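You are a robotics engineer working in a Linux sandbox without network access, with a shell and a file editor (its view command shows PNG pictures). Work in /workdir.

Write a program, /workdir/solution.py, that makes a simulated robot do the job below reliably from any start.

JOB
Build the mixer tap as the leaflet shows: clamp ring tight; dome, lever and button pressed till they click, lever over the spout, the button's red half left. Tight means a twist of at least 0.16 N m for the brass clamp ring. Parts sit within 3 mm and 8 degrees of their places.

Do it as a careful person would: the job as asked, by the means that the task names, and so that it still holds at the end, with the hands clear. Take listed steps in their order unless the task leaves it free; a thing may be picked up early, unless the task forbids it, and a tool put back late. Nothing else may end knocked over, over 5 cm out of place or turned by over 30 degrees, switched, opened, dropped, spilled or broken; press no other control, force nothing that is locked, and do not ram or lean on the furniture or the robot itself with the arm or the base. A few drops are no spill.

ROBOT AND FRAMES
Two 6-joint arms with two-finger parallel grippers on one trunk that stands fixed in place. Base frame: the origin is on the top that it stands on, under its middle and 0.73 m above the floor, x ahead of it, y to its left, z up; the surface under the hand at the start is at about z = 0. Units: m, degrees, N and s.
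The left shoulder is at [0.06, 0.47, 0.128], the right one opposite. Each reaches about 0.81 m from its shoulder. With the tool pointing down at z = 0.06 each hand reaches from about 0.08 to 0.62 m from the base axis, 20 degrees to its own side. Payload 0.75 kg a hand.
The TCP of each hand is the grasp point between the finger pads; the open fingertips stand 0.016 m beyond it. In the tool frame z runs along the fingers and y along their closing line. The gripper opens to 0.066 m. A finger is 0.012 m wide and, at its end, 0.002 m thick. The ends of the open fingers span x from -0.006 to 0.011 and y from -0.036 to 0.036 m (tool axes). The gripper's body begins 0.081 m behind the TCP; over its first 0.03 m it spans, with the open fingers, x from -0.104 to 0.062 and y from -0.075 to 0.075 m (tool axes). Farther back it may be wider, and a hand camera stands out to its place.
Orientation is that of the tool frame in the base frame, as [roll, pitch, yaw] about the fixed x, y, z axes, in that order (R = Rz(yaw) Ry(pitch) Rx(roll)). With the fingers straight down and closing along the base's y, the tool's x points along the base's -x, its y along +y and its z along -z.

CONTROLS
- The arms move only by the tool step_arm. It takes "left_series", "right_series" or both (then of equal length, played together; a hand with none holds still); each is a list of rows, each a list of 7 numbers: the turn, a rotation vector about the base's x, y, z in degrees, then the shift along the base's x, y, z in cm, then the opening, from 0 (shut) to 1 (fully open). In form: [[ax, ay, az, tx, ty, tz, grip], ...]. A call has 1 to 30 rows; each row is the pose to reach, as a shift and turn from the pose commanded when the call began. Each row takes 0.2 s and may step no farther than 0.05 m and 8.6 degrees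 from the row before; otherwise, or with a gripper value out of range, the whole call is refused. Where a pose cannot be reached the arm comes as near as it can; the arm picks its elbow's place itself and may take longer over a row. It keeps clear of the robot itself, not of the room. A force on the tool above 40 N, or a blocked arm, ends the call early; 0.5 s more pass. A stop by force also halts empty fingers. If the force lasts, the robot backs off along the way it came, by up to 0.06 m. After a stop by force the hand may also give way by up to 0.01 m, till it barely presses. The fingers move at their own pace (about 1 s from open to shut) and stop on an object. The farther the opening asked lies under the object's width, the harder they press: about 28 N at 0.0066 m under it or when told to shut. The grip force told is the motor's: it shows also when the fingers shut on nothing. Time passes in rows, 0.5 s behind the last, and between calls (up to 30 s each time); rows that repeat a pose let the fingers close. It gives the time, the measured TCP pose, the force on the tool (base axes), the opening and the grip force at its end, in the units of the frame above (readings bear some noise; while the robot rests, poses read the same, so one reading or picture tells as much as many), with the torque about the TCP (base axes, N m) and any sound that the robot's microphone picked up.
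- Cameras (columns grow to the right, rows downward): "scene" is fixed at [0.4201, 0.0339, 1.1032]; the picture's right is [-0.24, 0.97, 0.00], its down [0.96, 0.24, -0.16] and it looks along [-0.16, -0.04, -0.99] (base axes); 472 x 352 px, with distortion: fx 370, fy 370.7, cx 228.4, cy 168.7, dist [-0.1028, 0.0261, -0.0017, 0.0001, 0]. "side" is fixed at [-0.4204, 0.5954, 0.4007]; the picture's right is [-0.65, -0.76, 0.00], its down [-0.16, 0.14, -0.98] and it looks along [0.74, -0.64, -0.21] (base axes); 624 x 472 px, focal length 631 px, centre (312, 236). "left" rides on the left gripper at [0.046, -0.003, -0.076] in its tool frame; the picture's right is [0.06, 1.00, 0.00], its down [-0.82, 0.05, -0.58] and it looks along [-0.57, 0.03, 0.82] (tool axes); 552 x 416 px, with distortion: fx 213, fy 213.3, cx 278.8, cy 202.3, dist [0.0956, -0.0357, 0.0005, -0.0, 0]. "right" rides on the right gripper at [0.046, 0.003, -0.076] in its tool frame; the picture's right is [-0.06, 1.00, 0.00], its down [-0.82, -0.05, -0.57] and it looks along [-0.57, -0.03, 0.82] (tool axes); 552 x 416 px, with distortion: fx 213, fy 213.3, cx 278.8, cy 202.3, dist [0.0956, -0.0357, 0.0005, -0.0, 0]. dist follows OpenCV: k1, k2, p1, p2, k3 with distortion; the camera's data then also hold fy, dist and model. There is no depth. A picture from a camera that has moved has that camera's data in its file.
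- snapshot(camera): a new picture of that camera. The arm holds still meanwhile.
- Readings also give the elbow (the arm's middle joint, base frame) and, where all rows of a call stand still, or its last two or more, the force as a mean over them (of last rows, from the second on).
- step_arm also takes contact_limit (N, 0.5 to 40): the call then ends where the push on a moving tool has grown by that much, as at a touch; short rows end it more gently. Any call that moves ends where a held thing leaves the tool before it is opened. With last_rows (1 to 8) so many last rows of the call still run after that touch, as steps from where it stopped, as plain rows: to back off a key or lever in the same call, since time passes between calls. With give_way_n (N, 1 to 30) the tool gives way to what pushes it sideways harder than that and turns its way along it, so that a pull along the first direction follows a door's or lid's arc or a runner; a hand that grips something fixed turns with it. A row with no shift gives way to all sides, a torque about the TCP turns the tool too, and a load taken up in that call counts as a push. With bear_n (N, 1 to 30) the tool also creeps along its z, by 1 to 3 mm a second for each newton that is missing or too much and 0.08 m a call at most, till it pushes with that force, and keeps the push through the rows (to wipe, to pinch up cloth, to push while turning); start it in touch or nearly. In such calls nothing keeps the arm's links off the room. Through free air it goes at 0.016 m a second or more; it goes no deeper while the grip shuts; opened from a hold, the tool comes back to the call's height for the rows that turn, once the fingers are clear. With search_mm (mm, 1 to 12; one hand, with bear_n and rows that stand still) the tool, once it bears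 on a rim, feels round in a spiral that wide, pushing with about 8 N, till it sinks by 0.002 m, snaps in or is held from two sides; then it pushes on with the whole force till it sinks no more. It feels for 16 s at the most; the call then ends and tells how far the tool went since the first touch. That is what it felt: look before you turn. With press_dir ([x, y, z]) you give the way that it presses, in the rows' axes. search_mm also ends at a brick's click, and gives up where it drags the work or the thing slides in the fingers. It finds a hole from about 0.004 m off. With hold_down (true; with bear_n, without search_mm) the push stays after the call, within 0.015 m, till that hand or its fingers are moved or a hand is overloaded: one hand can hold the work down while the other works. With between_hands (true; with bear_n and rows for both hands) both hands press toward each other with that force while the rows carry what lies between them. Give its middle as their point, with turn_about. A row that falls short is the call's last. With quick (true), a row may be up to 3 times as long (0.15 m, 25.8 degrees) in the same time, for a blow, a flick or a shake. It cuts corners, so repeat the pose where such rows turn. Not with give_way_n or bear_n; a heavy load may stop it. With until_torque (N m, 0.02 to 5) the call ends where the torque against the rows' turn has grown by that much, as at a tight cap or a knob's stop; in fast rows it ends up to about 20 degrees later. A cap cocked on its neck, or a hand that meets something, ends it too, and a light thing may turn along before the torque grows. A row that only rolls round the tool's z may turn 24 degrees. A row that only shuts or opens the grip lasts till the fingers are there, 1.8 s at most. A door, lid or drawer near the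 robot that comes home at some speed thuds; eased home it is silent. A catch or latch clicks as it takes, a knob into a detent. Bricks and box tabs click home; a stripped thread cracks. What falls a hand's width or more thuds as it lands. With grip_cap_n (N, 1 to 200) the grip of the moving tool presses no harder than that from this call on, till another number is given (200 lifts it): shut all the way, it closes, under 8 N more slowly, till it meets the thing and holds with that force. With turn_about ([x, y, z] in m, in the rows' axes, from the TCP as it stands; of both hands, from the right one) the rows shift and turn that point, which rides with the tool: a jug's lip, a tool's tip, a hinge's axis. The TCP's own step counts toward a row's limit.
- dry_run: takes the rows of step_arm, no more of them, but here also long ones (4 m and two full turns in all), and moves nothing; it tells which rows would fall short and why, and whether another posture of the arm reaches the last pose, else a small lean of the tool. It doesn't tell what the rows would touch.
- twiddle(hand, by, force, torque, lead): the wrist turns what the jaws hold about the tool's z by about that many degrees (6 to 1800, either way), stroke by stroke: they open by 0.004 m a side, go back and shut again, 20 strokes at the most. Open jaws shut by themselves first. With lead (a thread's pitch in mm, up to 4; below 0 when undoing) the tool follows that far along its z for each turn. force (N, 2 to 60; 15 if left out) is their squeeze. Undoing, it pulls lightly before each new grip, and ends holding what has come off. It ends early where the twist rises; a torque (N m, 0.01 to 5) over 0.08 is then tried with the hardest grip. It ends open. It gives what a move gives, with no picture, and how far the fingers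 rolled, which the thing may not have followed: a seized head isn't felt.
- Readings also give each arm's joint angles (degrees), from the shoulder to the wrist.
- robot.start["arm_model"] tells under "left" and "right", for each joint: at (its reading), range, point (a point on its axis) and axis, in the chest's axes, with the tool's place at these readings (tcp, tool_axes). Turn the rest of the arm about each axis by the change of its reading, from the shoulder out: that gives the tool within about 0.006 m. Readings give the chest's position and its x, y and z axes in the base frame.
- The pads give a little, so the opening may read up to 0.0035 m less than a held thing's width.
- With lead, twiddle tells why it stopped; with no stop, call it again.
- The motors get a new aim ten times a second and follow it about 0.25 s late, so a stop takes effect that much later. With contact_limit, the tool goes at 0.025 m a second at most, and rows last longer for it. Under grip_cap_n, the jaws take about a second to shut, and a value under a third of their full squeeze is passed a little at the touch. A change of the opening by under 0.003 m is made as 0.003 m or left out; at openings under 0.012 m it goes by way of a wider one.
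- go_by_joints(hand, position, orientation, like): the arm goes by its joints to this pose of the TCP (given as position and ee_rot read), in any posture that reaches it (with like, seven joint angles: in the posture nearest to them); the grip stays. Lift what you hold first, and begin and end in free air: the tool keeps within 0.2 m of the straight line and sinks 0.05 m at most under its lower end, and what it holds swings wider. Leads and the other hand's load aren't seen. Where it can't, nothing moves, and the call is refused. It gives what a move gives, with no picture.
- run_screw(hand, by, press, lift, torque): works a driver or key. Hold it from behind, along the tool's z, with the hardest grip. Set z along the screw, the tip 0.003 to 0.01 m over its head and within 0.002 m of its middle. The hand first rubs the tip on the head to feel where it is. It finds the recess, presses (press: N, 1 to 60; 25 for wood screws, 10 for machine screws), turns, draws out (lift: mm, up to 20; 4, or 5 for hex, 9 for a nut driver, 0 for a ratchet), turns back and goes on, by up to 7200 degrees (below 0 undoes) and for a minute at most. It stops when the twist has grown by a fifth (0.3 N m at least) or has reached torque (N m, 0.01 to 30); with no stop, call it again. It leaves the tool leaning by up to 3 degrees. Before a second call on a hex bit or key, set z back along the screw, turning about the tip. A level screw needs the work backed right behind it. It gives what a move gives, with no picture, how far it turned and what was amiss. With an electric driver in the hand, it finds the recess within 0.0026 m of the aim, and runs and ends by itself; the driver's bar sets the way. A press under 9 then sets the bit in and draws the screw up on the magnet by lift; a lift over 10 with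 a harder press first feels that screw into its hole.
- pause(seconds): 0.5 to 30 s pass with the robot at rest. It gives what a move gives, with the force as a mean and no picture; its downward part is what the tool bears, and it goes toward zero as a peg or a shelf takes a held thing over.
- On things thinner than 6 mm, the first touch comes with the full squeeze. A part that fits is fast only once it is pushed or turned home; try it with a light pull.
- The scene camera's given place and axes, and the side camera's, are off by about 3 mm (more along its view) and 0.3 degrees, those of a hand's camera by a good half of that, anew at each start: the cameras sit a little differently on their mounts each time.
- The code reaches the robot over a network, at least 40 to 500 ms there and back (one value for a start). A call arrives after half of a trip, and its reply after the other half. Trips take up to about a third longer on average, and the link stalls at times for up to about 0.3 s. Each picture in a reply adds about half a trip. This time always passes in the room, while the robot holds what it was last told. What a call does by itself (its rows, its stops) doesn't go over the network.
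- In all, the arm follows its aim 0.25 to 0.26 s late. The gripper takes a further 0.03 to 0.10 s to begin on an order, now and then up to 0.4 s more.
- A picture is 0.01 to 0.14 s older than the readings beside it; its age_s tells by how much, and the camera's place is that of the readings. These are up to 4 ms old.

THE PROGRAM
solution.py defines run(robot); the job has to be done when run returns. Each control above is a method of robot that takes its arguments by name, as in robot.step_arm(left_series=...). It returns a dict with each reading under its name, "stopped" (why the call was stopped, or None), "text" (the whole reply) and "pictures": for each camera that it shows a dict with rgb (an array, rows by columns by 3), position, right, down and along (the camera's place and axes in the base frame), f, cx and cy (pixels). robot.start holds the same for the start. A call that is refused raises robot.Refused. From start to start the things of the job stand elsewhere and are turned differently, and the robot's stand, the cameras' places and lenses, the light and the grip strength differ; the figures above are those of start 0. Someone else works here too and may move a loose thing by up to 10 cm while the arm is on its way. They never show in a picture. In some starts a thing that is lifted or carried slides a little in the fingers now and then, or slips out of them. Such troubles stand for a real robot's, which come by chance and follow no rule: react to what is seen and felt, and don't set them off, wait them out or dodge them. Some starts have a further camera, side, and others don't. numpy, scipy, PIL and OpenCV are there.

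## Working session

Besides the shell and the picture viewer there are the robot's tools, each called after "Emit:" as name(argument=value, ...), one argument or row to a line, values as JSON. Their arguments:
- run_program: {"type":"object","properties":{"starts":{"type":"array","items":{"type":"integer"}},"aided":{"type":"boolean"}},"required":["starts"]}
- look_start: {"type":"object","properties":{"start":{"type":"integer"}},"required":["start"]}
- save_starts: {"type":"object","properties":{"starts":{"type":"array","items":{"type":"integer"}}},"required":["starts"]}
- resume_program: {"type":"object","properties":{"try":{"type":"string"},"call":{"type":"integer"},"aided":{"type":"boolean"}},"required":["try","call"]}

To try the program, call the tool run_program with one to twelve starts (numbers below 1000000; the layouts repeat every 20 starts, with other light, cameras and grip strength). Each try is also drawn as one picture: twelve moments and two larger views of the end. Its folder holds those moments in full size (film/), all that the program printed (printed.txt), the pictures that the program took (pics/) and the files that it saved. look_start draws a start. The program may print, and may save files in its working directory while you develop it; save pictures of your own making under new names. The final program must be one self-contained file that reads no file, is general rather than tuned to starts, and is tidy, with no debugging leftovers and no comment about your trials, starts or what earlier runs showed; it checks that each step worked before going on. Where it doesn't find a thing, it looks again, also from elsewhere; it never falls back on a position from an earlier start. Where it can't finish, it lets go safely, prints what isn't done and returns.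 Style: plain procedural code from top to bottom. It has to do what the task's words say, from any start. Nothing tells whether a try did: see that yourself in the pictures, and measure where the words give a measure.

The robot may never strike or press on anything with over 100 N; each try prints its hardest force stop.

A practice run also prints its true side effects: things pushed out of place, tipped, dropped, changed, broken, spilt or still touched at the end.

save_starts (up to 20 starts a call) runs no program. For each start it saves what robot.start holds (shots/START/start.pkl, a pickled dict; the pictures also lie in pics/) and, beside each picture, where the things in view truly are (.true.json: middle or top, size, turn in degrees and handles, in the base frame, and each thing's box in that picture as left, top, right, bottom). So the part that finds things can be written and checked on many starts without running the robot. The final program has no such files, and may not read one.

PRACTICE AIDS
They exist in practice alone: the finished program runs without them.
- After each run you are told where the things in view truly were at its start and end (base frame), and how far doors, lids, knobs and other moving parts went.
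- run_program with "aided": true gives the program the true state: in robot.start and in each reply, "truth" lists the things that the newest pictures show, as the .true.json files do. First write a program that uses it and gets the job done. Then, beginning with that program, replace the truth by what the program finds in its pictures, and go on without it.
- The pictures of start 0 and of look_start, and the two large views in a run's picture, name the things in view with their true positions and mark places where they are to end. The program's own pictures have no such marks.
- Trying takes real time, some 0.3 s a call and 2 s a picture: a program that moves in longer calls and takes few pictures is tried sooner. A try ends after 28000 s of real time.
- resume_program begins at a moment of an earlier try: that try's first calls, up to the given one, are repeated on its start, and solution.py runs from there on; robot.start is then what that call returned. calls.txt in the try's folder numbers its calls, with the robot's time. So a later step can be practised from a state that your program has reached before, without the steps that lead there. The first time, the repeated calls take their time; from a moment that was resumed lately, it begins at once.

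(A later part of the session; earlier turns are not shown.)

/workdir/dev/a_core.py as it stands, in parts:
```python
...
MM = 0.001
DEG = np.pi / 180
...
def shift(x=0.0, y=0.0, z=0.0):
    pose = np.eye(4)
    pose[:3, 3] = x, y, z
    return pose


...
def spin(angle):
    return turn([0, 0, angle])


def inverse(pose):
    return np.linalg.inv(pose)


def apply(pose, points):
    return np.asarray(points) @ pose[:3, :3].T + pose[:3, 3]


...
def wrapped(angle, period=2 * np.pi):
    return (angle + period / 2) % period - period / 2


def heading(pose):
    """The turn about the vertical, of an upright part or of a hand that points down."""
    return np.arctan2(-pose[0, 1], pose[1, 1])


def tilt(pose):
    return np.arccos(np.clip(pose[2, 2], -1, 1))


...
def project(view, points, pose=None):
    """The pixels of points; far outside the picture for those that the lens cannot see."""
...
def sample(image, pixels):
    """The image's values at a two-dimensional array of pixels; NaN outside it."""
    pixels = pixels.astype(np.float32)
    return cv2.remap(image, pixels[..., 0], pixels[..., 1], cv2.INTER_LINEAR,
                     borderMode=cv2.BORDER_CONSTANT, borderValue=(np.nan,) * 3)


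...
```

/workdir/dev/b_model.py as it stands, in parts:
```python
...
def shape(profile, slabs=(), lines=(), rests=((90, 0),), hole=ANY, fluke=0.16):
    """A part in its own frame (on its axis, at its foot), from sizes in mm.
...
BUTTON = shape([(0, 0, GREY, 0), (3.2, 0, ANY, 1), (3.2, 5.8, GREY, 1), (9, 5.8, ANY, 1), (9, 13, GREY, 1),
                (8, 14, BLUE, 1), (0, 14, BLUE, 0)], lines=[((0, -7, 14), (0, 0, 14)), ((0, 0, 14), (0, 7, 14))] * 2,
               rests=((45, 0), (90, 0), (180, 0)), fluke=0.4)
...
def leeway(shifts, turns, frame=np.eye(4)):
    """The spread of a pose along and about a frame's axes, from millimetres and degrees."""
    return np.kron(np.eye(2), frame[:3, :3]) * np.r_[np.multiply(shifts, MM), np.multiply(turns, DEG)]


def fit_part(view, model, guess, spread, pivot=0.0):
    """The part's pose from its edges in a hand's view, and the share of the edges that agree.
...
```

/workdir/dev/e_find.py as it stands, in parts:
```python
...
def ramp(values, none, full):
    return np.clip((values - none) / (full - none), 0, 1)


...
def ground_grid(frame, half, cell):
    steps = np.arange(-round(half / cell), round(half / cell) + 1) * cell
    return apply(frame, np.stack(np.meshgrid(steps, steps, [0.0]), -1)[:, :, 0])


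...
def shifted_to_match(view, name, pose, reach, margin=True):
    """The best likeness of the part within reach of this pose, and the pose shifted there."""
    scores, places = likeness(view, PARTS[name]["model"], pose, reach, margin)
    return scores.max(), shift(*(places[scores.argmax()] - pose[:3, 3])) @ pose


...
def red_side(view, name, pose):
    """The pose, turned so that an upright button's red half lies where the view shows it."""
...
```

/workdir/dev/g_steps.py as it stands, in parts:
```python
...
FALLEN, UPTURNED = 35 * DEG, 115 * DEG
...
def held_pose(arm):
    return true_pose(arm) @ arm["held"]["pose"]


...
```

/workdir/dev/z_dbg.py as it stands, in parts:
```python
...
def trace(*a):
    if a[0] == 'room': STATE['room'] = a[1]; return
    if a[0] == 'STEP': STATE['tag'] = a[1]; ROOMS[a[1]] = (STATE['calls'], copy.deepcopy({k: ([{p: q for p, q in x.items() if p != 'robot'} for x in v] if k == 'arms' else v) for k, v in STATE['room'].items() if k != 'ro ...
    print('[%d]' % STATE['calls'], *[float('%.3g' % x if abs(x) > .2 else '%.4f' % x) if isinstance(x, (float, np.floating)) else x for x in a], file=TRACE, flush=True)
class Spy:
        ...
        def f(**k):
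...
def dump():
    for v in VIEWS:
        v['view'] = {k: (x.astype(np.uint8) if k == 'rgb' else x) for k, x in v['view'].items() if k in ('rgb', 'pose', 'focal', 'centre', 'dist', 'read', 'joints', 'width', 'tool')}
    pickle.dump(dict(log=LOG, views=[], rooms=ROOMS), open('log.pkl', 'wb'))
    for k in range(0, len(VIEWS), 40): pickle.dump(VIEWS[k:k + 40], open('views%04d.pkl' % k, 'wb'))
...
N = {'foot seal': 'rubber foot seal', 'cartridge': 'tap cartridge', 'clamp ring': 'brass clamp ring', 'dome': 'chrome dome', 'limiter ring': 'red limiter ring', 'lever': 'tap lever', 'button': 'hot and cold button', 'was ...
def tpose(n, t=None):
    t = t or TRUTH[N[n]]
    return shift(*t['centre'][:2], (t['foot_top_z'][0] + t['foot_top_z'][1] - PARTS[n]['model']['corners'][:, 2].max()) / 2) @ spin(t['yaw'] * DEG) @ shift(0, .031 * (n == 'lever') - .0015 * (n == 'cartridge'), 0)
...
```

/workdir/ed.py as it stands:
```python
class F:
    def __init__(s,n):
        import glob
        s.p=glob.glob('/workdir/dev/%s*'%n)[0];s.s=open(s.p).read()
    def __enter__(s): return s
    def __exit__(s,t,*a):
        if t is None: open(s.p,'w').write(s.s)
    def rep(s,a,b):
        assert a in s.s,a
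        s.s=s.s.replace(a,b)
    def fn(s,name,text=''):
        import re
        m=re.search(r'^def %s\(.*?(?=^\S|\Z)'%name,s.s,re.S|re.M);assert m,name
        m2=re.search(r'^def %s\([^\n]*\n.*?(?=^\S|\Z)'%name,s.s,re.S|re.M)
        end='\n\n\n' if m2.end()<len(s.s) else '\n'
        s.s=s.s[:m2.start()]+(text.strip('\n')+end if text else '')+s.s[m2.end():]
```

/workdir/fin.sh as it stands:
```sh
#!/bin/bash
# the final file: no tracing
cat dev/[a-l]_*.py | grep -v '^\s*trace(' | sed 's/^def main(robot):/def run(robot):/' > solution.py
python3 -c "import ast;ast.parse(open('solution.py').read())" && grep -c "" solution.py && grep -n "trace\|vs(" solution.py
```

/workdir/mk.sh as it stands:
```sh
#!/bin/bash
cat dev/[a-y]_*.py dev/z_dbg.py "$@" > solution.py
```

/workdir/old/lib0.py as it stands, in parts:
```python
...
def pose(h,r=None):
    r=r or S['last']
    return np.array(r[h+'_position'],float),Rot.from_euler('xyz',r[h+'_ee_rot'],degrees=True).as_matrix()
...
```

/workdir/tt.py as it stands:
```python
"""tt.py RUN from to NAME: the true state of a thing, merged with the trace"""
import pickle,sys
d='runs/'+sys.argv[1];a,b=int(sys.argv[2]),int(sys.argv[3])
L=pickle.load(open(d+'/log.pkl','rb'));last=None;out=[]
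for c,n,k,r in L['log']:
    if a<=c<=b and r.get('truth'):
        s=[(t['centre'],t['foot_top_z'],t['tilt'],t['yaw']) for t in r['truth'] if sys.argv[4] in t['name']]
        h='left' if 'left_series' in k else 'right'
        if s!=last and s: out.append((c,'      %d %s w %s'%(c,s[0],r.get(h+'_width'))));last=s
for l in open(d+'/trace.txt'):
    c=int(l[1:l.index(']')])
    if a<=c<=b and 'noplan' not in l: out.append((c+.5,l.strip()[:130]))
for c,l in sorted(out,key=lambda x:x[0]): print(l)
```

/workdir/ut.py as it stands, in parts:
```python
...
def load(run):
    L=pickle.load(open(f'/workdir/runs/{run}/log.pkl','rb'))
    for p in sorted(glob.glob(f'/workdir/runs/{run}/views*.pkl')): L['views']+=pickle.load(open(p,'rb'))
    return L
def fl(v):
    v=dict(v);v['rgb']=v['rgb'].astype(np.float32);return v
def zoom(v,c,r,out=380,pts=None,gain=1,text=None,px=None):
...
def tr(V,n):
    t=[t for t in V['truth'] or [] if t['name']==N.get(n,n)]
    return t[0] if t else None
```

```bash
cd /workdir && cat > t35.py <<'EOF'
"""dips of one part: estimated height, push, true foot height and offset, what came of it"""
import glob,re,sys
name=sys.argv[1]
rows=[]
for d in sorted(glob.glob('runs/03[589]_*')+glob.glob('runs/04[13]_*')+[x for p in sys.argv[2:] for x in glob.glob('runs/%s_*'%p)]):
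    try: T=open(d+'/trace.txt').read().split('\n')
    except: continue
    tag='';held=''
    for i,l in enumerate(T):
        if 'STEP' in l: tag=l.split('STEP ')[1]
        if '] held' in l: held=l
        if tag==name and '] dip' in l and 'true [' in held:
            t=[float(x) for x in held.split('true [')[1].split(']')[0].split()]
            nxt=[x for x in T[i+1:i+3] if 'sunk' in x]
            rows.append((float(l.split()[2])*1000,float(l.split()[3]),t[2],nxt[0].split()[2] if nxt else '-',d[5:].replace('_start',':')))
print(' | '.join('%.1f F%.0f t%.1f %s %s'%r for r in sorted(rows)))
EOF
python3 t35.py button
```

```text
159.9 F4 t160.5 0.1599 038:234 | 160.0 F3 t160.5 0.1603 038:238 | 160.2 F-0 t160.5 0.1607 041:249 | 160.2 F1 t161.0 0.1597 035:179 | 160.3 F0 t160.5 0.1603 041:259 | 160.4 F2 t160.5 0.1605 039:238 | 160.5 F1 t161.5 0.1603 035:171 | 160.6 F2 t160.5 0.1606 039:251 | 160.7 F2 t160.5 0.1613 039:246 | 160.8 F2 t160.5 0.1608 043:273 | 160.8 F2 t160.5 0.1609 041:257 | 160.8 F2 t160.5 0.1608 035:170 | 160.8 F4 t160.5 0.1609 039:231 | 160.9 F1 t161.5 0.1609 043:272 | 161.0 F2 t160.5 0.1611 043:265 | 161.0 F3 t160.5 0.1611 035:175 | 161.0 F4 t160.5 0.161 039:244 | 161.1 F0 t160.5 0.1612 039:245 | 161.1 F3 t160.5 0.1611 043:269 | 161.1 F4 t160.5 0.161 039:246 | 161.1 F4 t160.5 0.1618 038:232 | 161.1 F4 t160.5 0.1612 043:270 | 161.2 F1 t163.5 0.1636 038:242 | 161.3 F1 t160.5 0.1614 039:240 | 161.4 F0 t160.5 0.1614 041:252 | 161.5 F-1 t161.5 0.1621 038:237 | 161.5 F0 t161.0 0.1622 038:236 | 161.6 F-1 t163.5 0.1618 041:253 | 161.6 F1 t160.5 0.1618 043:264 | 161.6 F2 t160.5 0.1617 039:241 | 161.6 F2 t160.5 0.1617 041:254 | 161.6 F3 t160.5 0.1618 043:263 | 161.7 F3 t160.5 0.1618 035:166 | 161.7 F4 t160.5 0.1616 041:258 | 161.8 F5 t160.5 0.1626 035:168 | 161.9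 F2 t160.5 0.162 041:260 | 162.0 F-2 t162.0 0.1624 035:189 | 162.0 F4 t161.5 0.162 035:169 | 162.0 F4 t161.5 0.1618 043:269 | 162.1 F-1 t162.0 0.1621 038:239 | 162.1 F2 t161.5 0.1621 041:261 | 162.1 F3 t160.5 0.162 038:243 | 162.2 F4 t160.5 0.1634 039:248 | 162.3 F4 t163.5 0.1622 043:271 | 162.3 F5 t160.5 0.1623 035:166 | 162.5 F10 t160.5 0.1627 035:163 | 162.6 F5 t163.0 0.163 038:233 | 162.6 F5 t163.5 0.1625 041:261 | 162.7 F5 t163.5 0.1626 041:256 | 162.8 F10 t164.0 0.1627 038:233 | 162.9 F6 t163.5 0.1635 039:247 | 162.9 F11 t163.5 0.163 041:249 | 163.0 F8 t163.0 0.1628 035:173 | 163.1 F2 t163.0 0.1609 035:160 | 163.1 F6 t161.0 0.1608 038:230 | 163.1 F8 t163.5 0.1633 041:260 | 163.2 F4 t163.5 0.1634 041:255 | 163.2 F7 t163.5 0.1632 043:268 | 163.3 F4 t163.0 0.1648 039:248 | 163.3 F6 t163.5 0.1632 039:250 | 163.4 F5 t163.5 0.1633 035:178 | 163.4 F5 t163.0 0.1633 043:267 | 163.4 F5 t163.5 0.1635 041:262 | 163.4 F6 t164.0 0.1657 043:273 | 163.4 F7 t163.5 0.1634 038:235 | 163.4 F9 t163.0 0.1635 043:266 | 163.5 F10 t163.0 0.1633 043:274 | 163.6 F5 t164.5 - 043:273 | 163.6 F6 t163.5 - 038:238 | 163.6 F7 t164.0 - 038:238 | 163.8 F4 t164.0 - 038:238 | 163.8 F4 t163.0 - 038:238 | 164.0 F4 t163.5 - 039:245 | 164.0 F6 t164.5 - 041:255 | 164.0 F10 t164.5 - 041:260 | 164.1 F4 t164.5 - 035:160 | 164.1 F4 t163.5 - 038:238 | 164.1 F5 t163.5 - 039:248 | 164.1 F7 t164.0 - 035:178 | 164.1 F11 t164.0 - 043:266 | 164.3 F5 t164.0 - 039:231 | 164.3 F5 t165.0 - 038:238 | 164.5 F7 t163.5 - 035:166 | 164.6 F6 t163.5 - 041:254 | 164.6 F7 t164.0 - 043:269 | 164.7 F5 t165.0 - 038:238 | 164.7 F6 t163.0 - 043:264 | 164.7 F7 t164.0 - 041:254 | 164.8 F5 t163.5 - 041:260 | 164.8 F7 t164.0 - 039:231 | 164.8 F11 t164.0 - 043:266 | 164.9 F5 t164.0 - 041:254 | 164.9 F7 t164.0 - 041:258 | 165.0 F7 t164.0 -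 038:236 | 165.0 F8 t163.0 - 035:166 | 165.0 F8 t164.0 - 039:240 | 165.1 F4 t164.0 - 043:266 | 165.2 F7 t164.0 - 039:241 | 165.3 F4 t163.0 - 039:248 | 165.3 F5 t164.5 - 041:252 | 165.4 F4 t165.0 - 043:266 | 165.4 F6 t163.0 - 035:163 | 165.5 F4 t164.5 - 043:264 | 165.5 F6 t165.0 - 039:248 | 165.6 F4 t164.5 - 039:241 | 165.7 F10 t165.0 - 035:169 | 166.1 F5 t163.5 - 039:248 | 166.2 F6 t165.0 - 039:241 | 166.4 F6 t164.5 - 039:248 | 166.4 F6 t164.5 - 035:166 | 166.5 F4 t165.0 - 039:248
```

```bash
cd /workdir && cat > t36.py <<'EOF'
"""second rounds of ease_off"""
import glob,pickle,numpy as np
np.set_printoptions(suppress=True,precision=1,linewidth=200)
def is_ease(l):
    if l[1]!='step_arm': return False
    rows=np.array(l[2].get('left_series') or l[2].get('right_series'))
    return len(rows)==3 and np.allclose(rows[0,:6]*3,rows[2,:6],atol=1e-9) and np.abs(rows[:,:6]).max()>0
n=0
for d in sorted(glob.glob('runs/03[89]_*')+glob.glob('runs/04[13]_*')):
    try: P=pickle.load(open(d+'/log.pkl','rb'))
    except: continue
    L=P['log']
    for a,b,c in zip(L,L[1:],L[2:]):
        n+=is_ease(b)
        if is_ease(b) and is_ease(c):
            h='left' if 'left_series' in c[2] else 'right'
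            tag=max(((v[0],k) for k,v in P['rooms'].items() if v[0]<=c[0]),default=(0,''))[1]
            print(d[5:],c[0],tag,'F',b[3][h+'_contact_force'],'T',b[3][h+'_torque'],'step',np.array(c[2][h+'_series'][-1][3:6])*10,'moved',(np.array(c[3][h+'_position'])-b[3][h+'_position'])*1000,'F',c[3][h+'_contact_force'][2])
print(n)
EOF
python3 t36.py | cut -c1-170 | tail -40; cat > /tmp/s.py <<'EOF'
import glob,collections
R=collections.defaultdict(list)
for d in sorted(glob.glob('runs/03[589]_*')+glob.glob('runs/04[13]_*')):
    try: T=open(d+'/trace.txt').read().split('\n')
    except: continue
    for l in T:
        if 'STEP' in l: tag=l.split('STEP ')[1]
        if '] sunk' in l: R[tag].append(round(float(l.split()[2])*1000,1))
for k,v in R.items(): print(k,len(v),min(v),sorted(v)[len(v)//2],sorted(v)[-8:])
EOF
python3 /tmp/s.py
cat > /tmp/z.py <<'EOF'
from ut import *
L=load('043_start269');ims=[]
for V in L['views']:
    if V['call'] in (423,426,430,444):
        v=fl(V['view']);p=v['tool']@V['arm']['held']['pose']
        ims.append(zoom(v,apply(p,[0,0,.014]),.02,240,text=V['call']))
cv2.imwrite('v/a.png',np.hstack(ims))
EOF
PYTHONPATH=. python3 /tmp/z.py
```

```text
041_start260 397 lever F [0.5, 4.0, 4.5] T [-0.12, 0.05, 0.0] step [ 4.5 -0.2  8.3] moved [ 0.9 -0.1  1.2] F -2.0
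041_start260 476 button F [-0.1, 1.3, 4.8] T [-0.05, 0.0, -0.02] step [-0.2  1.4  7.6] moved [-0.1  0.3  0.4] F -2.3
041_start260 772 button F [1.8, 1.4, 7.3] T [-0.12, 0.06, 0.0] step [ 1.4  2.9 13. ] moved [0.1 1.4 2.1] F -1.0
041_start261 308 dome F [-1.7, -0.3, 4.5] T [-0.01, 0.06, -0.02] step [ 1.3  3.1 10.1] moved [0. 0. 0.] F 1.8
041_start262 118 cartridge F [-0.3, -1.3, 8.0] T [-0.12, 0.25, 0.02] step [ 0.1 -1.8 10.3] moved [0.1 0.2 0.2] F -2.3
043_start263 125 cartridge F [-0.3, 2.9, 4.1] T [-0.03, -0.03, 0.02] step [-0.6 -1.4  4.5] moved [0. 0. 0.] F -1.8
043_start263 240 dome F [-2.4, -8.8, 4.4] T [-0.06, 0.11, 0.01] step [0.7 2.2 7.2] moved [0. 0. 0.] F 3.9
043_start264 308 dome F [2.0, -2.3, 4.8] T [-0.05, 0.04, 0.02] step [ 0.3 -1.5  6.3] moved [0. 0. 0.] F 3.1
043_start265 116 cartridge F [-0.6, 0.5, 4.1] T [-0.04, 0.11, 0.0] step [-0.3 -1.9  6.7] moved [0. 0. 0.] F 0.6
043_start265 252 dome F [-0.1, 1.8, 7.5] T [-0.18, 0.06, -0.03] step [ 3.   3.3 13.5] moved [2.1 2.3 3.4] F -1.0
043_start266 71 foot seal F [1.0, -3.2, 7.3] T [0.09, 0.09, 0.0] step [-0.8 -0.8  8. ] moved [-0.1  0.1  0. ] F -1.6
043_start266 182 cartridge F [-1.2, 2.2, 4.2] T [-0.08, 0.05, 0.0] step [ 0.3 -1.3  4.8] moved [0.  0.  0.1] F -1.8
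043_start266 377 dome F [-0.5, -1.4, 8.4] T [-0.2, -0.1, -0.03] step [ 2.2  3.  13.5] moved [0.6 1.7 1.1] F -0.9
043_start266 469 lever F [-1.0, -1.7, 5.1] T [-0.01, 0.0, 0.02] step [-0.2 -1.4  5.9] moved [-0.6  0.2  0. ] F -1.1
043_start267 307 dome F [-1.4, -3.0, 4.3] T [-0.06, 0.04, -0.01] step [1.3 1.5 7.6] moved [1.9 2.3 5.4] F -1.3
043_start267 400 lever F [-0.5, -1.1, 5.2] T [0.01, 0.03, -0.05] step [3.3 0.6 9.1] moved [1.6 0.1 4.9] F -2.9
043_start267 420 lever F [2.0, 3.4, 6.0] T [-0.05, -0.01, 0.0] step [ 1.9  2.5 11.4] moved [0.8 1.3 0.7] F -1.6
043_start267 476 button F [-0.7, 1.1, 4.8] T [0.04, 0.06, 0.01] step [1.5 1.9 9.2] moved [0.5 0.4 0.3] F -1.8
043_start268 119 cartridge F [0.1, 0.2, 6.9] T [0.08, -0.02, 0.04] step [ 1.3 -1.3  8.4] moved [0.  0.1 0.1] F -3.9
043_start268 246 dome F [-2.7, 2.5, 5.2] T [0.11, 0.06, -0.02] step [ 1.3 -1.4  6.3] moved [-0.1  0.   0. ] F 1.6
043_start268 377 lever F [0.3, -1.0, 5.7] T [0.18, 0.06, 0.0] step [ 1.2 -1.1  6.9] moved [0.  0.  0.1] F -0.3
043_start268 402 lever F [-1.4, 1.7, 4.6] T [-0.01, -0.03, -0.01] step [ 0.7 -0.6  5.6] moved [ 0.6 -1.1  2.7] F -0.7
043_start269 285 dome F [0.8, 1.5, 6.2] T [-0.1, -0.02, -0.04] step [2.1 0.7 8.6] moved [0.5 0.  0.1] F -1.8
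043_start269 405 lever F [0.9, 2.9, 5.8] T [-0.09, 0.02, -0.03] step [1.8 1.5 8.8] moved [0.6 1.4 0. ] F 2.4
043_start270 131 cartridge F [-0.2, 0.8, 7.9] T [0.32, 0.15, -0.06] step [-1.3 -4.1 13.4] moved [-0.7 -0.8  0.9] F 1.3
043_start270 315 dome F [-0.3, -0.4, 6.7] T [-0.06, -0.09, -0.03] step [0.8 1.8 7.6] moved [-0.2  0.7  1. ] F -1.7
043_start270 404 lever F [1.0, 1.1, 4.7] T [-0.16, 0.0, 0.0] step [0.4 0.9 5.4] moved [0.1 0.4 0.9] F -1.5
043_start270 436 button F [1.4, 2.7, 4.3] T [-0.03, 0.05, 0.0] step [0.3 0.5 4.8] moved [0. 0. 0.] F -0.6
043_start271 273 dome F [0.5, 2.7, 7.0] T [-0.18, -0.06, 0.02] step [ 0.5  2.9 11.3] moved [0.4 0.9 0.5] F -0.3
043_start272 70 foot seal F [-0.9, -1.6, 5.1] T [0.01, 0.06, 0.01] step [4.6 0.2 7.7] moved [3.4 0.9 0.7] F -1.1
043_start272 123 cartridge F [-0.3, -2.3, 6.0] T [0.15, 0.05, 0.01] step [ 0.6 -2.8  9. ] moved [ 0.  -0.4  0.1] F -2.9
043_start272 400 button F [-0.1, 0.2, 4.0] T [-0.01, 0.0, 0.03] step [0.  1.3 5.8] moved [0.2 0.7 0.4] F 0.8
043_start273 149 cartridge F [2.7, -2.1, 7.5] T [0.13, 0.04, 0.0] step [ 1.6 -2.7 12.3] moved [ 0.7 -1.7  3.2] F 0.3
043_start273 328 dome F [-3.2, 4.5, 5.3] T [0.0, 0.0, 0.02] step [ 0.7 -4.   9.3] moved [0.2 0.1 0.1] F 3.8
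043_start273 346 dome F [3.7, -2.5, 8.4] T [0.1, -0.01, -0.01] step [ 1.9 -3.7 14.1] moved [ 0.2 -0.8  0.4] F -0.3
043_start273 470 lever F [0.0, -0.9, 5.8] T [0.07, 0.01, 0.02] step [ 1.  -1.9  9.7] moved [ 0.9 -1.4  0.3] F 0.0
043_start273 528 button F [0.1, -0.4, 6.1] T [0.1, 0.05, 0.02] step [ 6.5  2.7 11.4] moved [5.5 2.2 2.4] F 0.0
043_start273 634 button F [-0.8, 1.4, 4.6] T [0.11, 0.07, 0.0] step [ 0.5 -1.6  7.7] moved [ 0.9 -2.   3.7] F -1.1
043_start274 366 dome F [2.2, 0.7, 4.7] T [-0.15, 0.13, 0.0] step [0.4 3.2 7.8] moved [0.3 0.1 0.1] F -0.7
751
foot seal 60 106.7 110.4 [112.3, 112.3, 112.4, 112.5, 112.6, 112.7, 112.7, 113.2]
cartridge 62 84.8 90.8 [92.6, 92.8, 92.9, 93.7, 93.8, 98.6, 99.7, 100.3]
clamp ring 61 110.5 112.8 [114.1, 114.3, 114.4, 114.4, 114.4, 114.5, 115.3, 115.7]
dome 59 102.1 103.0 [103.5, 103.5, 103.6, 103.7, 103.7, 104.1, 104.2, 104.4]
limiter ring 60 133.2 135.7 [137.5, 137.7, 137.9, 138.2, 138.4, 138.6, 142.8, 150.5]
lever 58 136.0 137.8 [140.1, 140.7, 140.8, 141.2, 141.7, 142.1, 142.2, 143.6]
button 67 159.7 161.8 [163.4, 163.4, 163.5, 163.5, 163.5, 163.6, 164.8, 165.7]
waste rod 58 35.0 40.5 [43.8, 44.0, 44.2, 44.7, 45.2, 45.5, 46.8, 48.0]Traceback (most recent call last):
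  File "/tmp/z.py", line 1, in <module>
    from ut import *
  File "/workdir/ut.py", line 2, in <module>
    import numpy as np,cv2
ModuleNotFoundError: No module named 'cv2'
```

View /workdir/v/a.png

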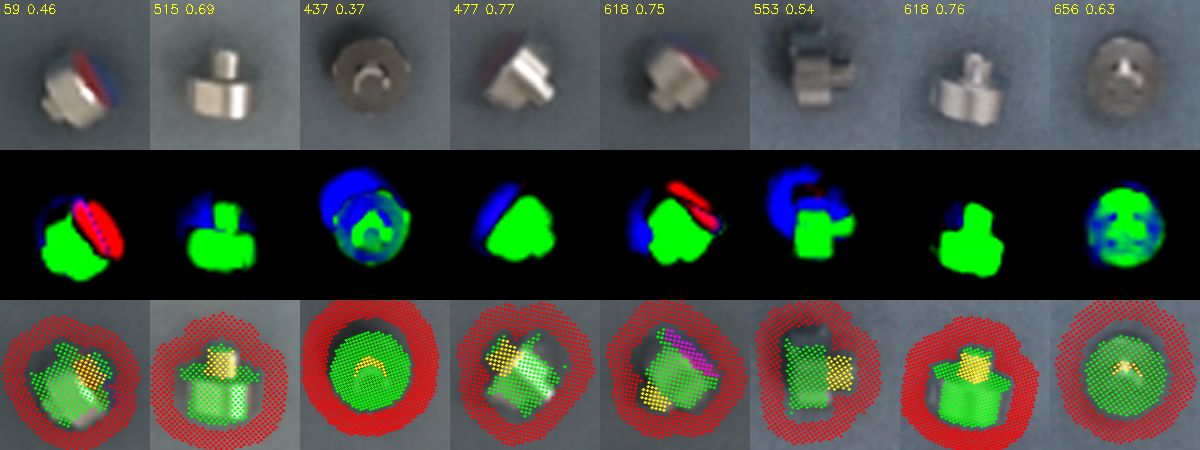

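```bash
cd /workdir && cp /tmp/z.py t37.py && python3 t37.py
```

```text
(no output)
```

View /workdir/v/a.png

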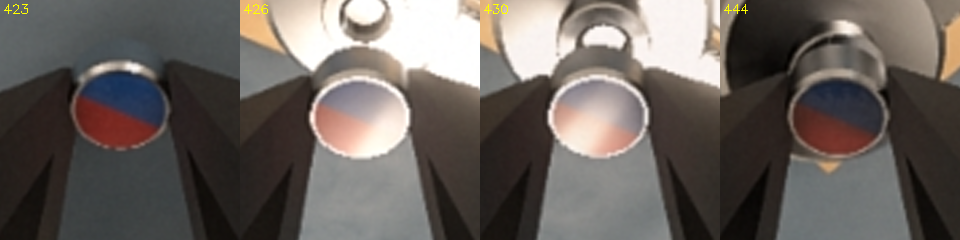

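```bash
cd /workdir && grep -n "def sample" -A8 dev/a_core.py; cat > t38.py <<'EOF'
"""collect views of the upright button with fitted poses and true turns"""
from ut import *
S=[]
for d in sorted(glob.glob('runs/03[89]_*')+glob.glob('runs/04[13]_*')):
    try: L=load(d[5:])
    except: continue
    FIRST={}
    for V in L['views']:
        for t in V['truth'] or []: FIRST.setdefault(t['name'],t)
    rod=FIRST[N['waste rod']]['centre'];tap=shift(rod[0]-.08,rod[1]+.2)
    for V in L['views']:
        b=tr(V,'button')
        if V['tag']!='button' or 'arm' not in V or not b or b['tilt']>5: continue
        v=fl(V['view']);T=V['arm']['tap']@inverse(tap)@tpose('button',b)
        if np.linalg.norm(T[:3,3]-v['pose'][:3,3])>.22: continue
        p=v['tool']@V['arm']['held']['pose'] if V['arm']['held'] else shifted_to_match(v,'button',T,.008,False)[1]
        p,share=fit_part(v,BUTTON,p,leeway((1.5,1.5,.5),(.3,.3,.1)),.007)
        if share<.35: continue
        old=red_side(v,'button',p)
        c=np.rint(project(v,apply(p,[0,0,.014]))).astype(int)
        if c.min()<45 or c[0]>505 or c[1]>370: continue
        w={k:v[k] for k in ('pose','focal','centre','dist')};w['crop']=V['view']['rgb'][c[1]-45:c[1]+45,c[0]-45:c[0]+45];w['c']=c
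        S.append((d[5:],V['call'],w,p,heading(T),wrapped(heading(old)-heading(T))/DEG))
pickle.dump(S,open('B.pkl','wb'));print(len(S))
EOF
python3 t38.py; cat > t39.py <<'EOF'
from ut import *
S=pickle.load(open('B.pkl','rb'))
def full(w):
    im=np.zeros((416,552,3),np.float32);c=w['c'];im[c[1]-45:c[1]+45,c[0]-45:c[0]+45]=w['crop'];return dict(w,rgb=im)
def new(view,pose,R,sig,pw):
    grid=ground_grid(shift(0,0,.014),.008,.0004)
    red=np.nan_to_num(sample(view['rgb'][...,0]-view['rgb'][...,2],project(view,apply(pose,grid))))
    gy,gx=np.gradient(ndimage.gaussian_filter(red,sig))
    w=np.hypot(gx,gy)**pw*ramp(np.hypot(grid[...,0],grid[...,1]),R,R-.002)
    return pose@spin(np.arctan2(-(w*gy).sum(),-(w*gx).sum()))
def stat(e): e=np.abs(e);return 'rms %.2f p90 %.1f p99 %.1f top %s'%(np.sqrt((np.minimum(e,6)**2).mean()),*np.percentile(e,[90,99]),np.sort(e)[-5:])
print('old',stat([s[5] for s in S]))
for R,sig,pw,j in [(.007,2,2,0),(.006,2,2,0),(.006,3,2,0),(.006,1.5,2,0),(.006,2,4,0),(.005,2,2,0),(.006,2,2,1),(.006,2,2,2)]:
    rng=np.random.default_rng(0)
    e=[wrapped(heading(new(full(s[2]),shift(*rng.normal(0,j*MM,2))@s[3],R,sig,pw))-s[4])/DEG for s in S]
    print(R,sig,pw,j,stat(e),[S[k][:2] for k in np.argsort(np.abs(e))[-2:]])
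EOF
python3 t39.py
```

```text
349:def sample(image, pixels):
350-    """The image's values at a two-dimensional array of pixels; NaN outside it."""
351-    pixels = pixels.astype(np.float32)
352-    return cv2.remap(image, pixels[..., 0], pixels[..., 1], cv2.INTER_LINEAR,
353-                     borderMode=cv2.BORDER_CONSTANT, borderValue=(np.nan,) * 3)
354-
355-
356-def edge_normals(view, points, tangents, pose=None):
357-    pixels = project(view, points, pose)
729
old rms 1.43 p90 1.5 p99 17.9 top [20.6 22.9 23.2 24.8 65.8]
0.007 2 2 0 rms 1.04 p90 1.7 p99 3.6 top [ 4.1  8.8  9.3  9.9 10.6] [('038_start243', 469), ('043_start269', 426)]
0.006 2 2 0 rms 1.18 p90 2.1 p99 4.7 top [ 5.5  9.1  9.1 10.1 10.8] [('043_start263', 402), ('038_start243', 469)]
0.006 3 2 0 rms 1.48 p90 2.9 p99 5.4 top [ 6.2  9.6  9.8 11.3 12. ] [('043_start263', 402), ('038_start243', 469)]
0.006 1.5 2 0 rms 1.05 p90 1.8 p99 4.2 top [ 5.2  8.4  8.6  9.5 10.6] [('043_start263', 402), ('038_start243', 469)]
0.006 2 4 0 rms 0.84 p90 1.3 p99 2.5 top [3.  3.4 6.8 6.9 9. ] [('043_start263', 402), ('039_start251', 398)]
0.005 2 2 0 rms 1.27 p90 2.3 p99 5.5 top [6.2 6.6 9.  9.1 9.4] [('038_start243', 469), ('043_start263', 402)]
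0.006 2 2 1 rms 1.36 p90 2.1 p99 5.6 top [ 7.4  8.3  8.5  8.7 10. ] [('039_start251', 398), ('043_start263', 402)]
0.006 2 2 2 rms 2.65 p90 6.0 p99 152.0 top [168.6 170.7 177.  177.4 179.2] [('043_start266', 521), ('043_start266', 575)]
```

```bash
cd /workdir && cat > t39.py <<'EOF'
from ut import *
import time
S=pickle.load(open('B.pkl','rb'))
def full(w):
    im=np.zeros((416,552,3),np.float32);c=w['c'];im[c[1]-45:c[1]+45,c[0]-45:c[0]+45]=w['crop'];return dict(w,rgb=im)
def new(view,pose,R,sig,X):
    yaws=np.arange(0,360,1)*DEG
    grid=ground_grid(shift(0,0,.014),R,.0005)
    grid=grid[:,np.abs(grid[0,:,0])<X]
    red=view['rgb'][...,0]-view['rgb'][...,2]
    pts=np.vstack([apply(pose@spin(y),grid) for y in yaws])
    prof=np.nan_to_num(sample(red,project(view,pts))).reshape(len(yaws),*grid.shape[:2])
    st=np.diff(prof.mean(1),axis=1)
    sc=ndimage.gaussian_filter1d((np.minimum(st,0)**2).sum(1),sig,mode='wrap')
    return pose@spin(yaws[sc.argmax()])
def stat(e): e=np.abs(e);return 'rms %.2f p90 %.1f p99 %.1f top %s'%(np.sqrt((np.minimum(e,6)**2).mean()),*np.percentile(e,[90,99]),np.sort(e)[-5:])
for R,sig,X,j in [(.006,4,.0031,0),(.006,2,.0031,0),(.007,4,.0031,0),(.006,8,.0031,0),(.006,4,.0041,0),(.006,4,.0031,1),(.006,4,.0031,2)]:
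    rng=np.random.default_rng(0);t=time.time()
    e=[wrapped(heading(new(full(s[2]),shift(*rng.normal(0,j*MM,2))@s[3]@spin(rng.normal()),R,sig,X))-s[4])/DEG for s in S]
    print(R,sig,X,j,stat(e),[S[k][:2] for k in np.argsort(np.abs(e))[-2:]],'%.0f ms'%((time.time()-t)/len(S)*1e3))
EOF
python3 t39.py
```

```text
0.006 4 0.0031 0 rms 0.69 p90 1.0 p99 1.8 top [ 2.5  3.9  4.3  4.5 10.8] [('039_start244', 507), ('039_start251', 398)] 17 ms
0.006 2 0.0031 0 rms 0.67 p90 1.0 p99 1.7 top [ 2.6  3.5  3.9  5.3 10.8] [('043_start264', 506), ('039_start251', 398)] 17 ms
0.007 4 0.0031 0 rms 0.73 p90 1.0 p99 2.1 top [2.5 3.9 5.3 8.5 8.8] [('039_start244', 507), ('039_start251', 398)] 19 ms
0.006 8 0.0031 0 rms 0.69 p90 1.1 p99 2.1 top [2.9 2.9 3.3 3.5 9.8] [('039_start244', 507), ('039_start251', 398)] 18 ms
0.006 4 0.0041 0 rms 0.69 p90 1.0 p99 2.1 top [ 2.6  3.5  3.9  4.3 10.8] [('043_start264', 506), ('039_start251', 398)] 20 ms
0.006 4 0.0031 1 rms 0.73 p90 1.1 p99 2.2 top [2.6 3.3 3.6 7.9 8.8] [('041_start258', 483), ('039_start251', 398)] 18 ms
0.006 4 0.0031 2 rms 2.01 p90 3.6 p99 168.3 top [173.2 174.2 175.  177.4 179.7] [('039_start240', 383), ('039_start251', 389)] 18 ms
```

```bash
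cd /workdir && cat > t39.py <<'EOF'
from ut import *
import time
S=pickle.load(open('B.pkl','rb'))
def full(w):
    im=np.zeros((416,552,3),np.float32);c=w['c'];im[c[1]-45:c[1]+45,c[0]-45:c[0]+45]=w['crop'];return dict(w,rgb=im)
def new(view,pose,mode):
    yaws=np.arange(360)*DEG
    strip=ground_grid(shift(0,0,.014),.006,.0005)[:,5:-5]
    red=view['rgb'][...,0]-view['rgb'][...,2]
    if mode==2: red=red/(view['rgb'][...,0]+view['rgb'][...,2]+20)
    if mode==3: red=red/np.sqrt(view['rgb'][...,0]+view['rgb'][...,2]+20)
    pts=np.vstack([apply(pose@spin(y),strip) for y in yaws])
    st=-np.diff(np.nan_to_num(sample(red,project(view,pts))).reshape(len(yaws),len(strip),-1).mean(1))
    sc=(st*np.abs(st)).sum(1) if mode!=1 else (st**2).sum(1)*st.sum(1)
    return pose@spin(yaws[ndimage.gaussian_filter1d(sc,3,mode='wrap').argmax()])
def stat(e): e=np.abs(e);return 'rms %.2f p90 %.1f p99 %.1f top %s n>20 %d'%(np.sqrt((np.minimum(e,6)**2).mean()),*np.percentile(e,[90,99]),np.sort(e)[-5:],(e>20).sum())
for mode,j in product((0,1,2,3),(0,2)):
    rng=np.random.default_rng(0);t=time.time()
    e=[wrapped(heading(new(full(s[2]),shift(*rng.normal(0,j*MM,2))@s[3]@spin(rng.normal()),mode))-s[4])/DEG for s in S]
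    print(mode,j,stat(e),[S[k][:2] for k in np.argsort(np.abs(e))[-2:]])
ims=[zoom(full(s[2]),apply(s[3],[0,0,.014]),.016,200,[apply(s[3],[[0,0,.014],[0,.007,.014],[0,-.007,.014]])],text=s[1]) for s in S if s[:2] in [('039_start251', 398),('039_start244', 507),('043_start264', 506),('041_start258', 483)]]
cv2.imwrite('v/a.png',np.hstack(ims))
EOF
python3 t39.py
```

```text
0 0 rms 0.67 p90 1.0 p99 1.8 top [ 2.5  2.6  3.9  5.3 10.8] n>20 0 [('043_start264', 506), ('039_start251', 398)]
0 2 rms 1.72 p90 2.0 p99 174.8 top [176.4 177.6 178.2 179.2 179.7] n>20 26 [('038_start236', 450), ('039_start251', 389)]
1 0 rms 0.63 p90 0.9 p99 1.7 top [ 1.9  1.9  2.3  2.3 10.8] n>20 0 [('043_start264', 506), ('039_start251', 398)]
1 2 rms 1.89 p90 2.4 p99 174.5 top [176.6 177.4 177.6 177.8 178.3] n>20 39 [('038_start236', 450), ('039_start251', 389)]
2 0 rms 0.69 p90 1.0 p99 2.2 top [ 2.5  2.5  3.3  3.6 10.8] n>20 0 [('038_start243', 469), ('039_start251', 398)]
2 2 rms 1.69 p90 1.8 p99 175.5 top [177.6 178.3 179.6 179.8 179.9] n>20 27 [('041_start261', 455), ('038_start235', 392)]
3 0 rms 0.66 p90 1.0 p99 1.8 top [ 2.5  2.6  2.9  4.3 10.8] n>20 0 [('043_start264', 506), ('039_start251', 398)]
3 2 rms 1.69 p90 1.8 p99 175.1 top [177.4 177.6 178.1 178.2 179.7] n>20 27 [('039_start245', 435), ('039_start251', 389)]
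```

View /workdir/v/a.png

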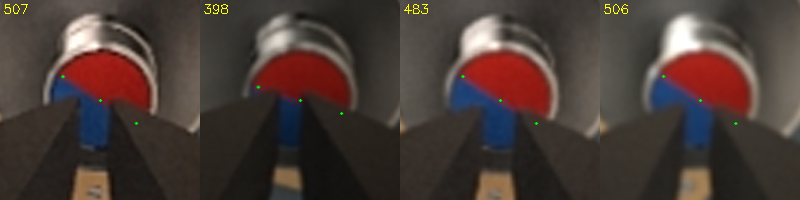

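```bash
cd /workdir && cat > /tmp/e3.py <<'EOF'
from ed import F
with F('e_') as f:
    f.fn('red_side', '''def red_side(view, name, pose):
    """The pose, turned so that an upright button's red half lies where the view shows it. This goes by
    the sharp step from red to blue, which shows even through glare."""
    if name != "button" or tilt(pose) > FALLEN:
        return pose
    poses = [pose @ spin(yaw * DEG) for yaw in range(360)]
    strip = ground_grid(shift(0, 0, 14 * MM), 6 * MM, 0.5 * MM)[:, 5:-5]
    pixels = project(view, np.vstack([apply(turned, strip) for turned in poses]))
    blueness = np.nan_to_num(sample(view["rgb"][..., 2] - view["rgb"][..., 0], pixels))
    steps = np.diff(blueness.reshape(len(poses), len(strip), -1).mean(1))
    return poses[ndimage.gaussian_filter1d((steps * np.abs(steps)).sum(1), 3, mode="wrap").argmax()]
''')
with F('g_') as f:
    f.rep('''    pose = red_side(view, name, pose)
    others = [] if''', '''    others = [] if''')
    f.rep('''            if arm["clicks"] > clicks or held_pose(arm)[2, 3] < spec["release"] + 0.016:
''', '''            if arm["clicks"] > clicks or held_pose(arm)[2, 3] < min(spec["inside"] + 1.5 * MM, spec["release"] + 0.016):
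''')
EOF
PYTHONPATH=. python3 /tmp/e3.py; python3 t36.py | awk '{print $NF}' | sort -n | uniq -c | awk '{printf "%s:%s ",$2,$1}' | cut -c1-900; python3 t36.py | grep -v "dome\|cartridge" | python3 -c "
import sys,re
for l in sys.stdin:
    m=re.search(r'moved \[(.*?)\]',l)
    if m:
        v=[float(x) for x in m[1].split()]
        if (v[0]**2+v[1]**2)**.5>2.5: print(l.strip()[:170])
"
```

```text
-7.5:1 -6.2:1 -3.9:1 -3.7:1 -3.1:1 -2.9:2 -2.6:1 -2.4:2 -2.3:4 -2.0:4 -1.9:4 -1.8:7 -1.7:3 -1.6:5 -1.5:3 -1.4:4 -1.3:4 -1.2:2 -1.1:5 -1.0:4 -0.9:5 -0.8:2 -0.7:3 -0.6:3 -0.5:1 -0.4:4 -0.3:7 -0.2:3 -0.1:1 0.0:4 0.1:1 0.2:2 0.3:3 0.4:3 0.5:2 0.6:3 0.8:1 1.1:3 1.2:1 1.3:2 1.5:2 1.6:1 1.7:1 1.8:2 1.9:1 2.3:2 2.4:1 2.8:1 3.1:2 3.4:1 3.8:1 3.9:1 4.0:1 4.5:1 751:1 
043_start272 70 foot seal F [-0.9, -1.6, 5.1] T [0.01, 0.06, 0.01] step [4.6 0.2 7.7] moved [3.4 0.9 0.7] F -1.1
043_start273 528 button F [0.1, -0.4, 6.1] T [0.1, 0.05, 0.02] step [ 6.5  2.7 11.4] moved [5.5 2.2 2.4] F 0.0
```

```bash
cd /workdir && sed -i 's/min(spec\["inside"\] + 1.5 \* MM, spec\["release"\] + 0.016)/min(spec["inside"] + 1 * MM, spec["release"] + 0.016)/' dev/g_steps.py && grep -n 'spec\["release"\] + 0.016' dev/g_steps.py && ./fin.sh; awk 'length>120' solution.py; ./mk.sh; python3 tt.py 043_start274 80 250 cartridge | grep -v "\] plan\|\] sight\|\] lug" | grep "^\[" | cut -c1-140
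```

```text
429:            if arm["clicks"] > clicks or held_pose(arm)[2, 3] < min(spec["inside"] + 1 * MM, spec["release"] + 0.016):
1964
[85] held 0.818 [-0.9  2.9  0.2  0.7  0.4 -0. ] ERR [ 0.1 -0.1  0.3] yaw 2 | true [-143.5  296.3   43.5] tilt 1
[86]    >> step_arm  stopped in row 10 (left hand): the held thing left the tool; the commanded pose is now the measured one
[86] SETBACK cartridge stopped in row 10 (left hand): the held thing left the tool; the commanded pose is now the measured one
[90] inspect cartridge
[92] lead 0.746 [282.5 176.5   0. ]
[94] inspect cartridge 0: 1.62 ERR [ 0.5 -0.1  0.1] yaw -167 | true [-93.6 221.5   0. ] tilt 0
[102] SETBACK cartridge it has moved
[106] inspect cartridge
[108] lead 0.476 [ 357.8 -327.5    0. ]
[110] inspect cartridge
[110] lead 0.407 [ 421.3 -317.     0. ]
[112] inspect cartridge
[112] lead 0.269 [563.4 -24.1   0. ]
[112] lead 0.445 [ 357.8 -351.    17.5]
[114] inspect cartridge
[114] lead 0.4 [ 443.8 -309.    17.5]
[116] inspect cartridge
[116] lead 0.225 [574.8  -2.1  17.5]
[119] lead 0.94 [240.9 148.    0. ]
[121] inspect cartridge 0: 1.61 ERR [ 0.6 -0.4  0. ] yaw -160 | true [-137.5  194.4    0. ] tilt 0
[137] held 0.708 [ 1.5 -0.6 -0.2 -0.5 -1.2 -0. ] ERR [-1.1  0.9  0.7] yaw -0 | true [-137.5  193.4   43.5] tilt 0
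[138]    >> step_arm  stopped in row 4 (left hand): the held thing left the tool; the commanded pose is now the measured one
[138] SETBACK cartridge stopped in row 4 (left hand): the held thing left the tool; the commanded pose is now the measured one
[142] inspect cartridge 90: 1.64 ERR [0.8 0.9 1.5] | true tilt 90
[144] inspect cartridge 90: 3.41 ERR [0.2 0.6 1.5] | true tilt 90
[158] held 0.0922 [-1.8  0.1 -0.1 -0.  -0.3 -0.1] ERR [-29.1 -22.6  44.3] | true tilt 90
[159]    >> step_arm  stopped in row 1 (left hand): the held thing left the tool; the commanded pose is now the measured one
[159] SETBACK cartridge stopped in row 1 (left hand): the held thing left the tool; the commanded pose is now the measured one
[164] inspect cartridge 90: 1.68 ERR [ 0.9  1.  -1.5] | true tilt 90
[166] inspect cartridge 90: 3.34 ERR [ 0.4  0.4 -1.4] | true tilt 90
[183] held 0.637 [-0.2 -0.  -0.5  0.3  0.9  0.2] ERR [ 0.2 -0.2 -1.9] | true tilt 90
[192] inspect cartridge 0: 1.65 ERR [0.1 0.1 0. ] yaw 172 | true [ 69.8 287.5   0. ] tilt 0
[209] held 0.863 [ 0.3  0.2 -1.4  0.2  0.5 -0. ] ERR [ 0.1 -1.7 -3. ] yaw 2 | true [ 69.2 289.5  40. ] tilt 1
[211] held 0.686 [ 0.3 -1.2 -0.5 -2.1 -0.6 -0. ] ERR [-0.3 -0.8  1.3] yaw 1 | true [  1.5  -2.  139.5] tilt 2
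[221] held 0.721 [ 0.5 -0.9 -0.9 -1.8 -0.7 -0. ] ERR [-0.2 -0.5  0.6] yaw 0 | true [  1.5   2.  118.5] tilt 1
[242] held 0.564 [-0.5 -1.7  1.  -2.4  0.1 -0.1] ERR [1.3 0.6 1.4] yaw 1 | true [-0.5  0.  90.5] tilt 1
[242] dip 0.092 0.2
[243] sunk 0.092
[248] on tap 0.665 0.801 [ 0.3 -0.3  1.1 -0.  -0.8 -2.2] ERR [ 0.4 -0.3  0.6] yaw -1 | true [-0.5  0.  90.5] tilt 1
[248] STEP clamp ring
```

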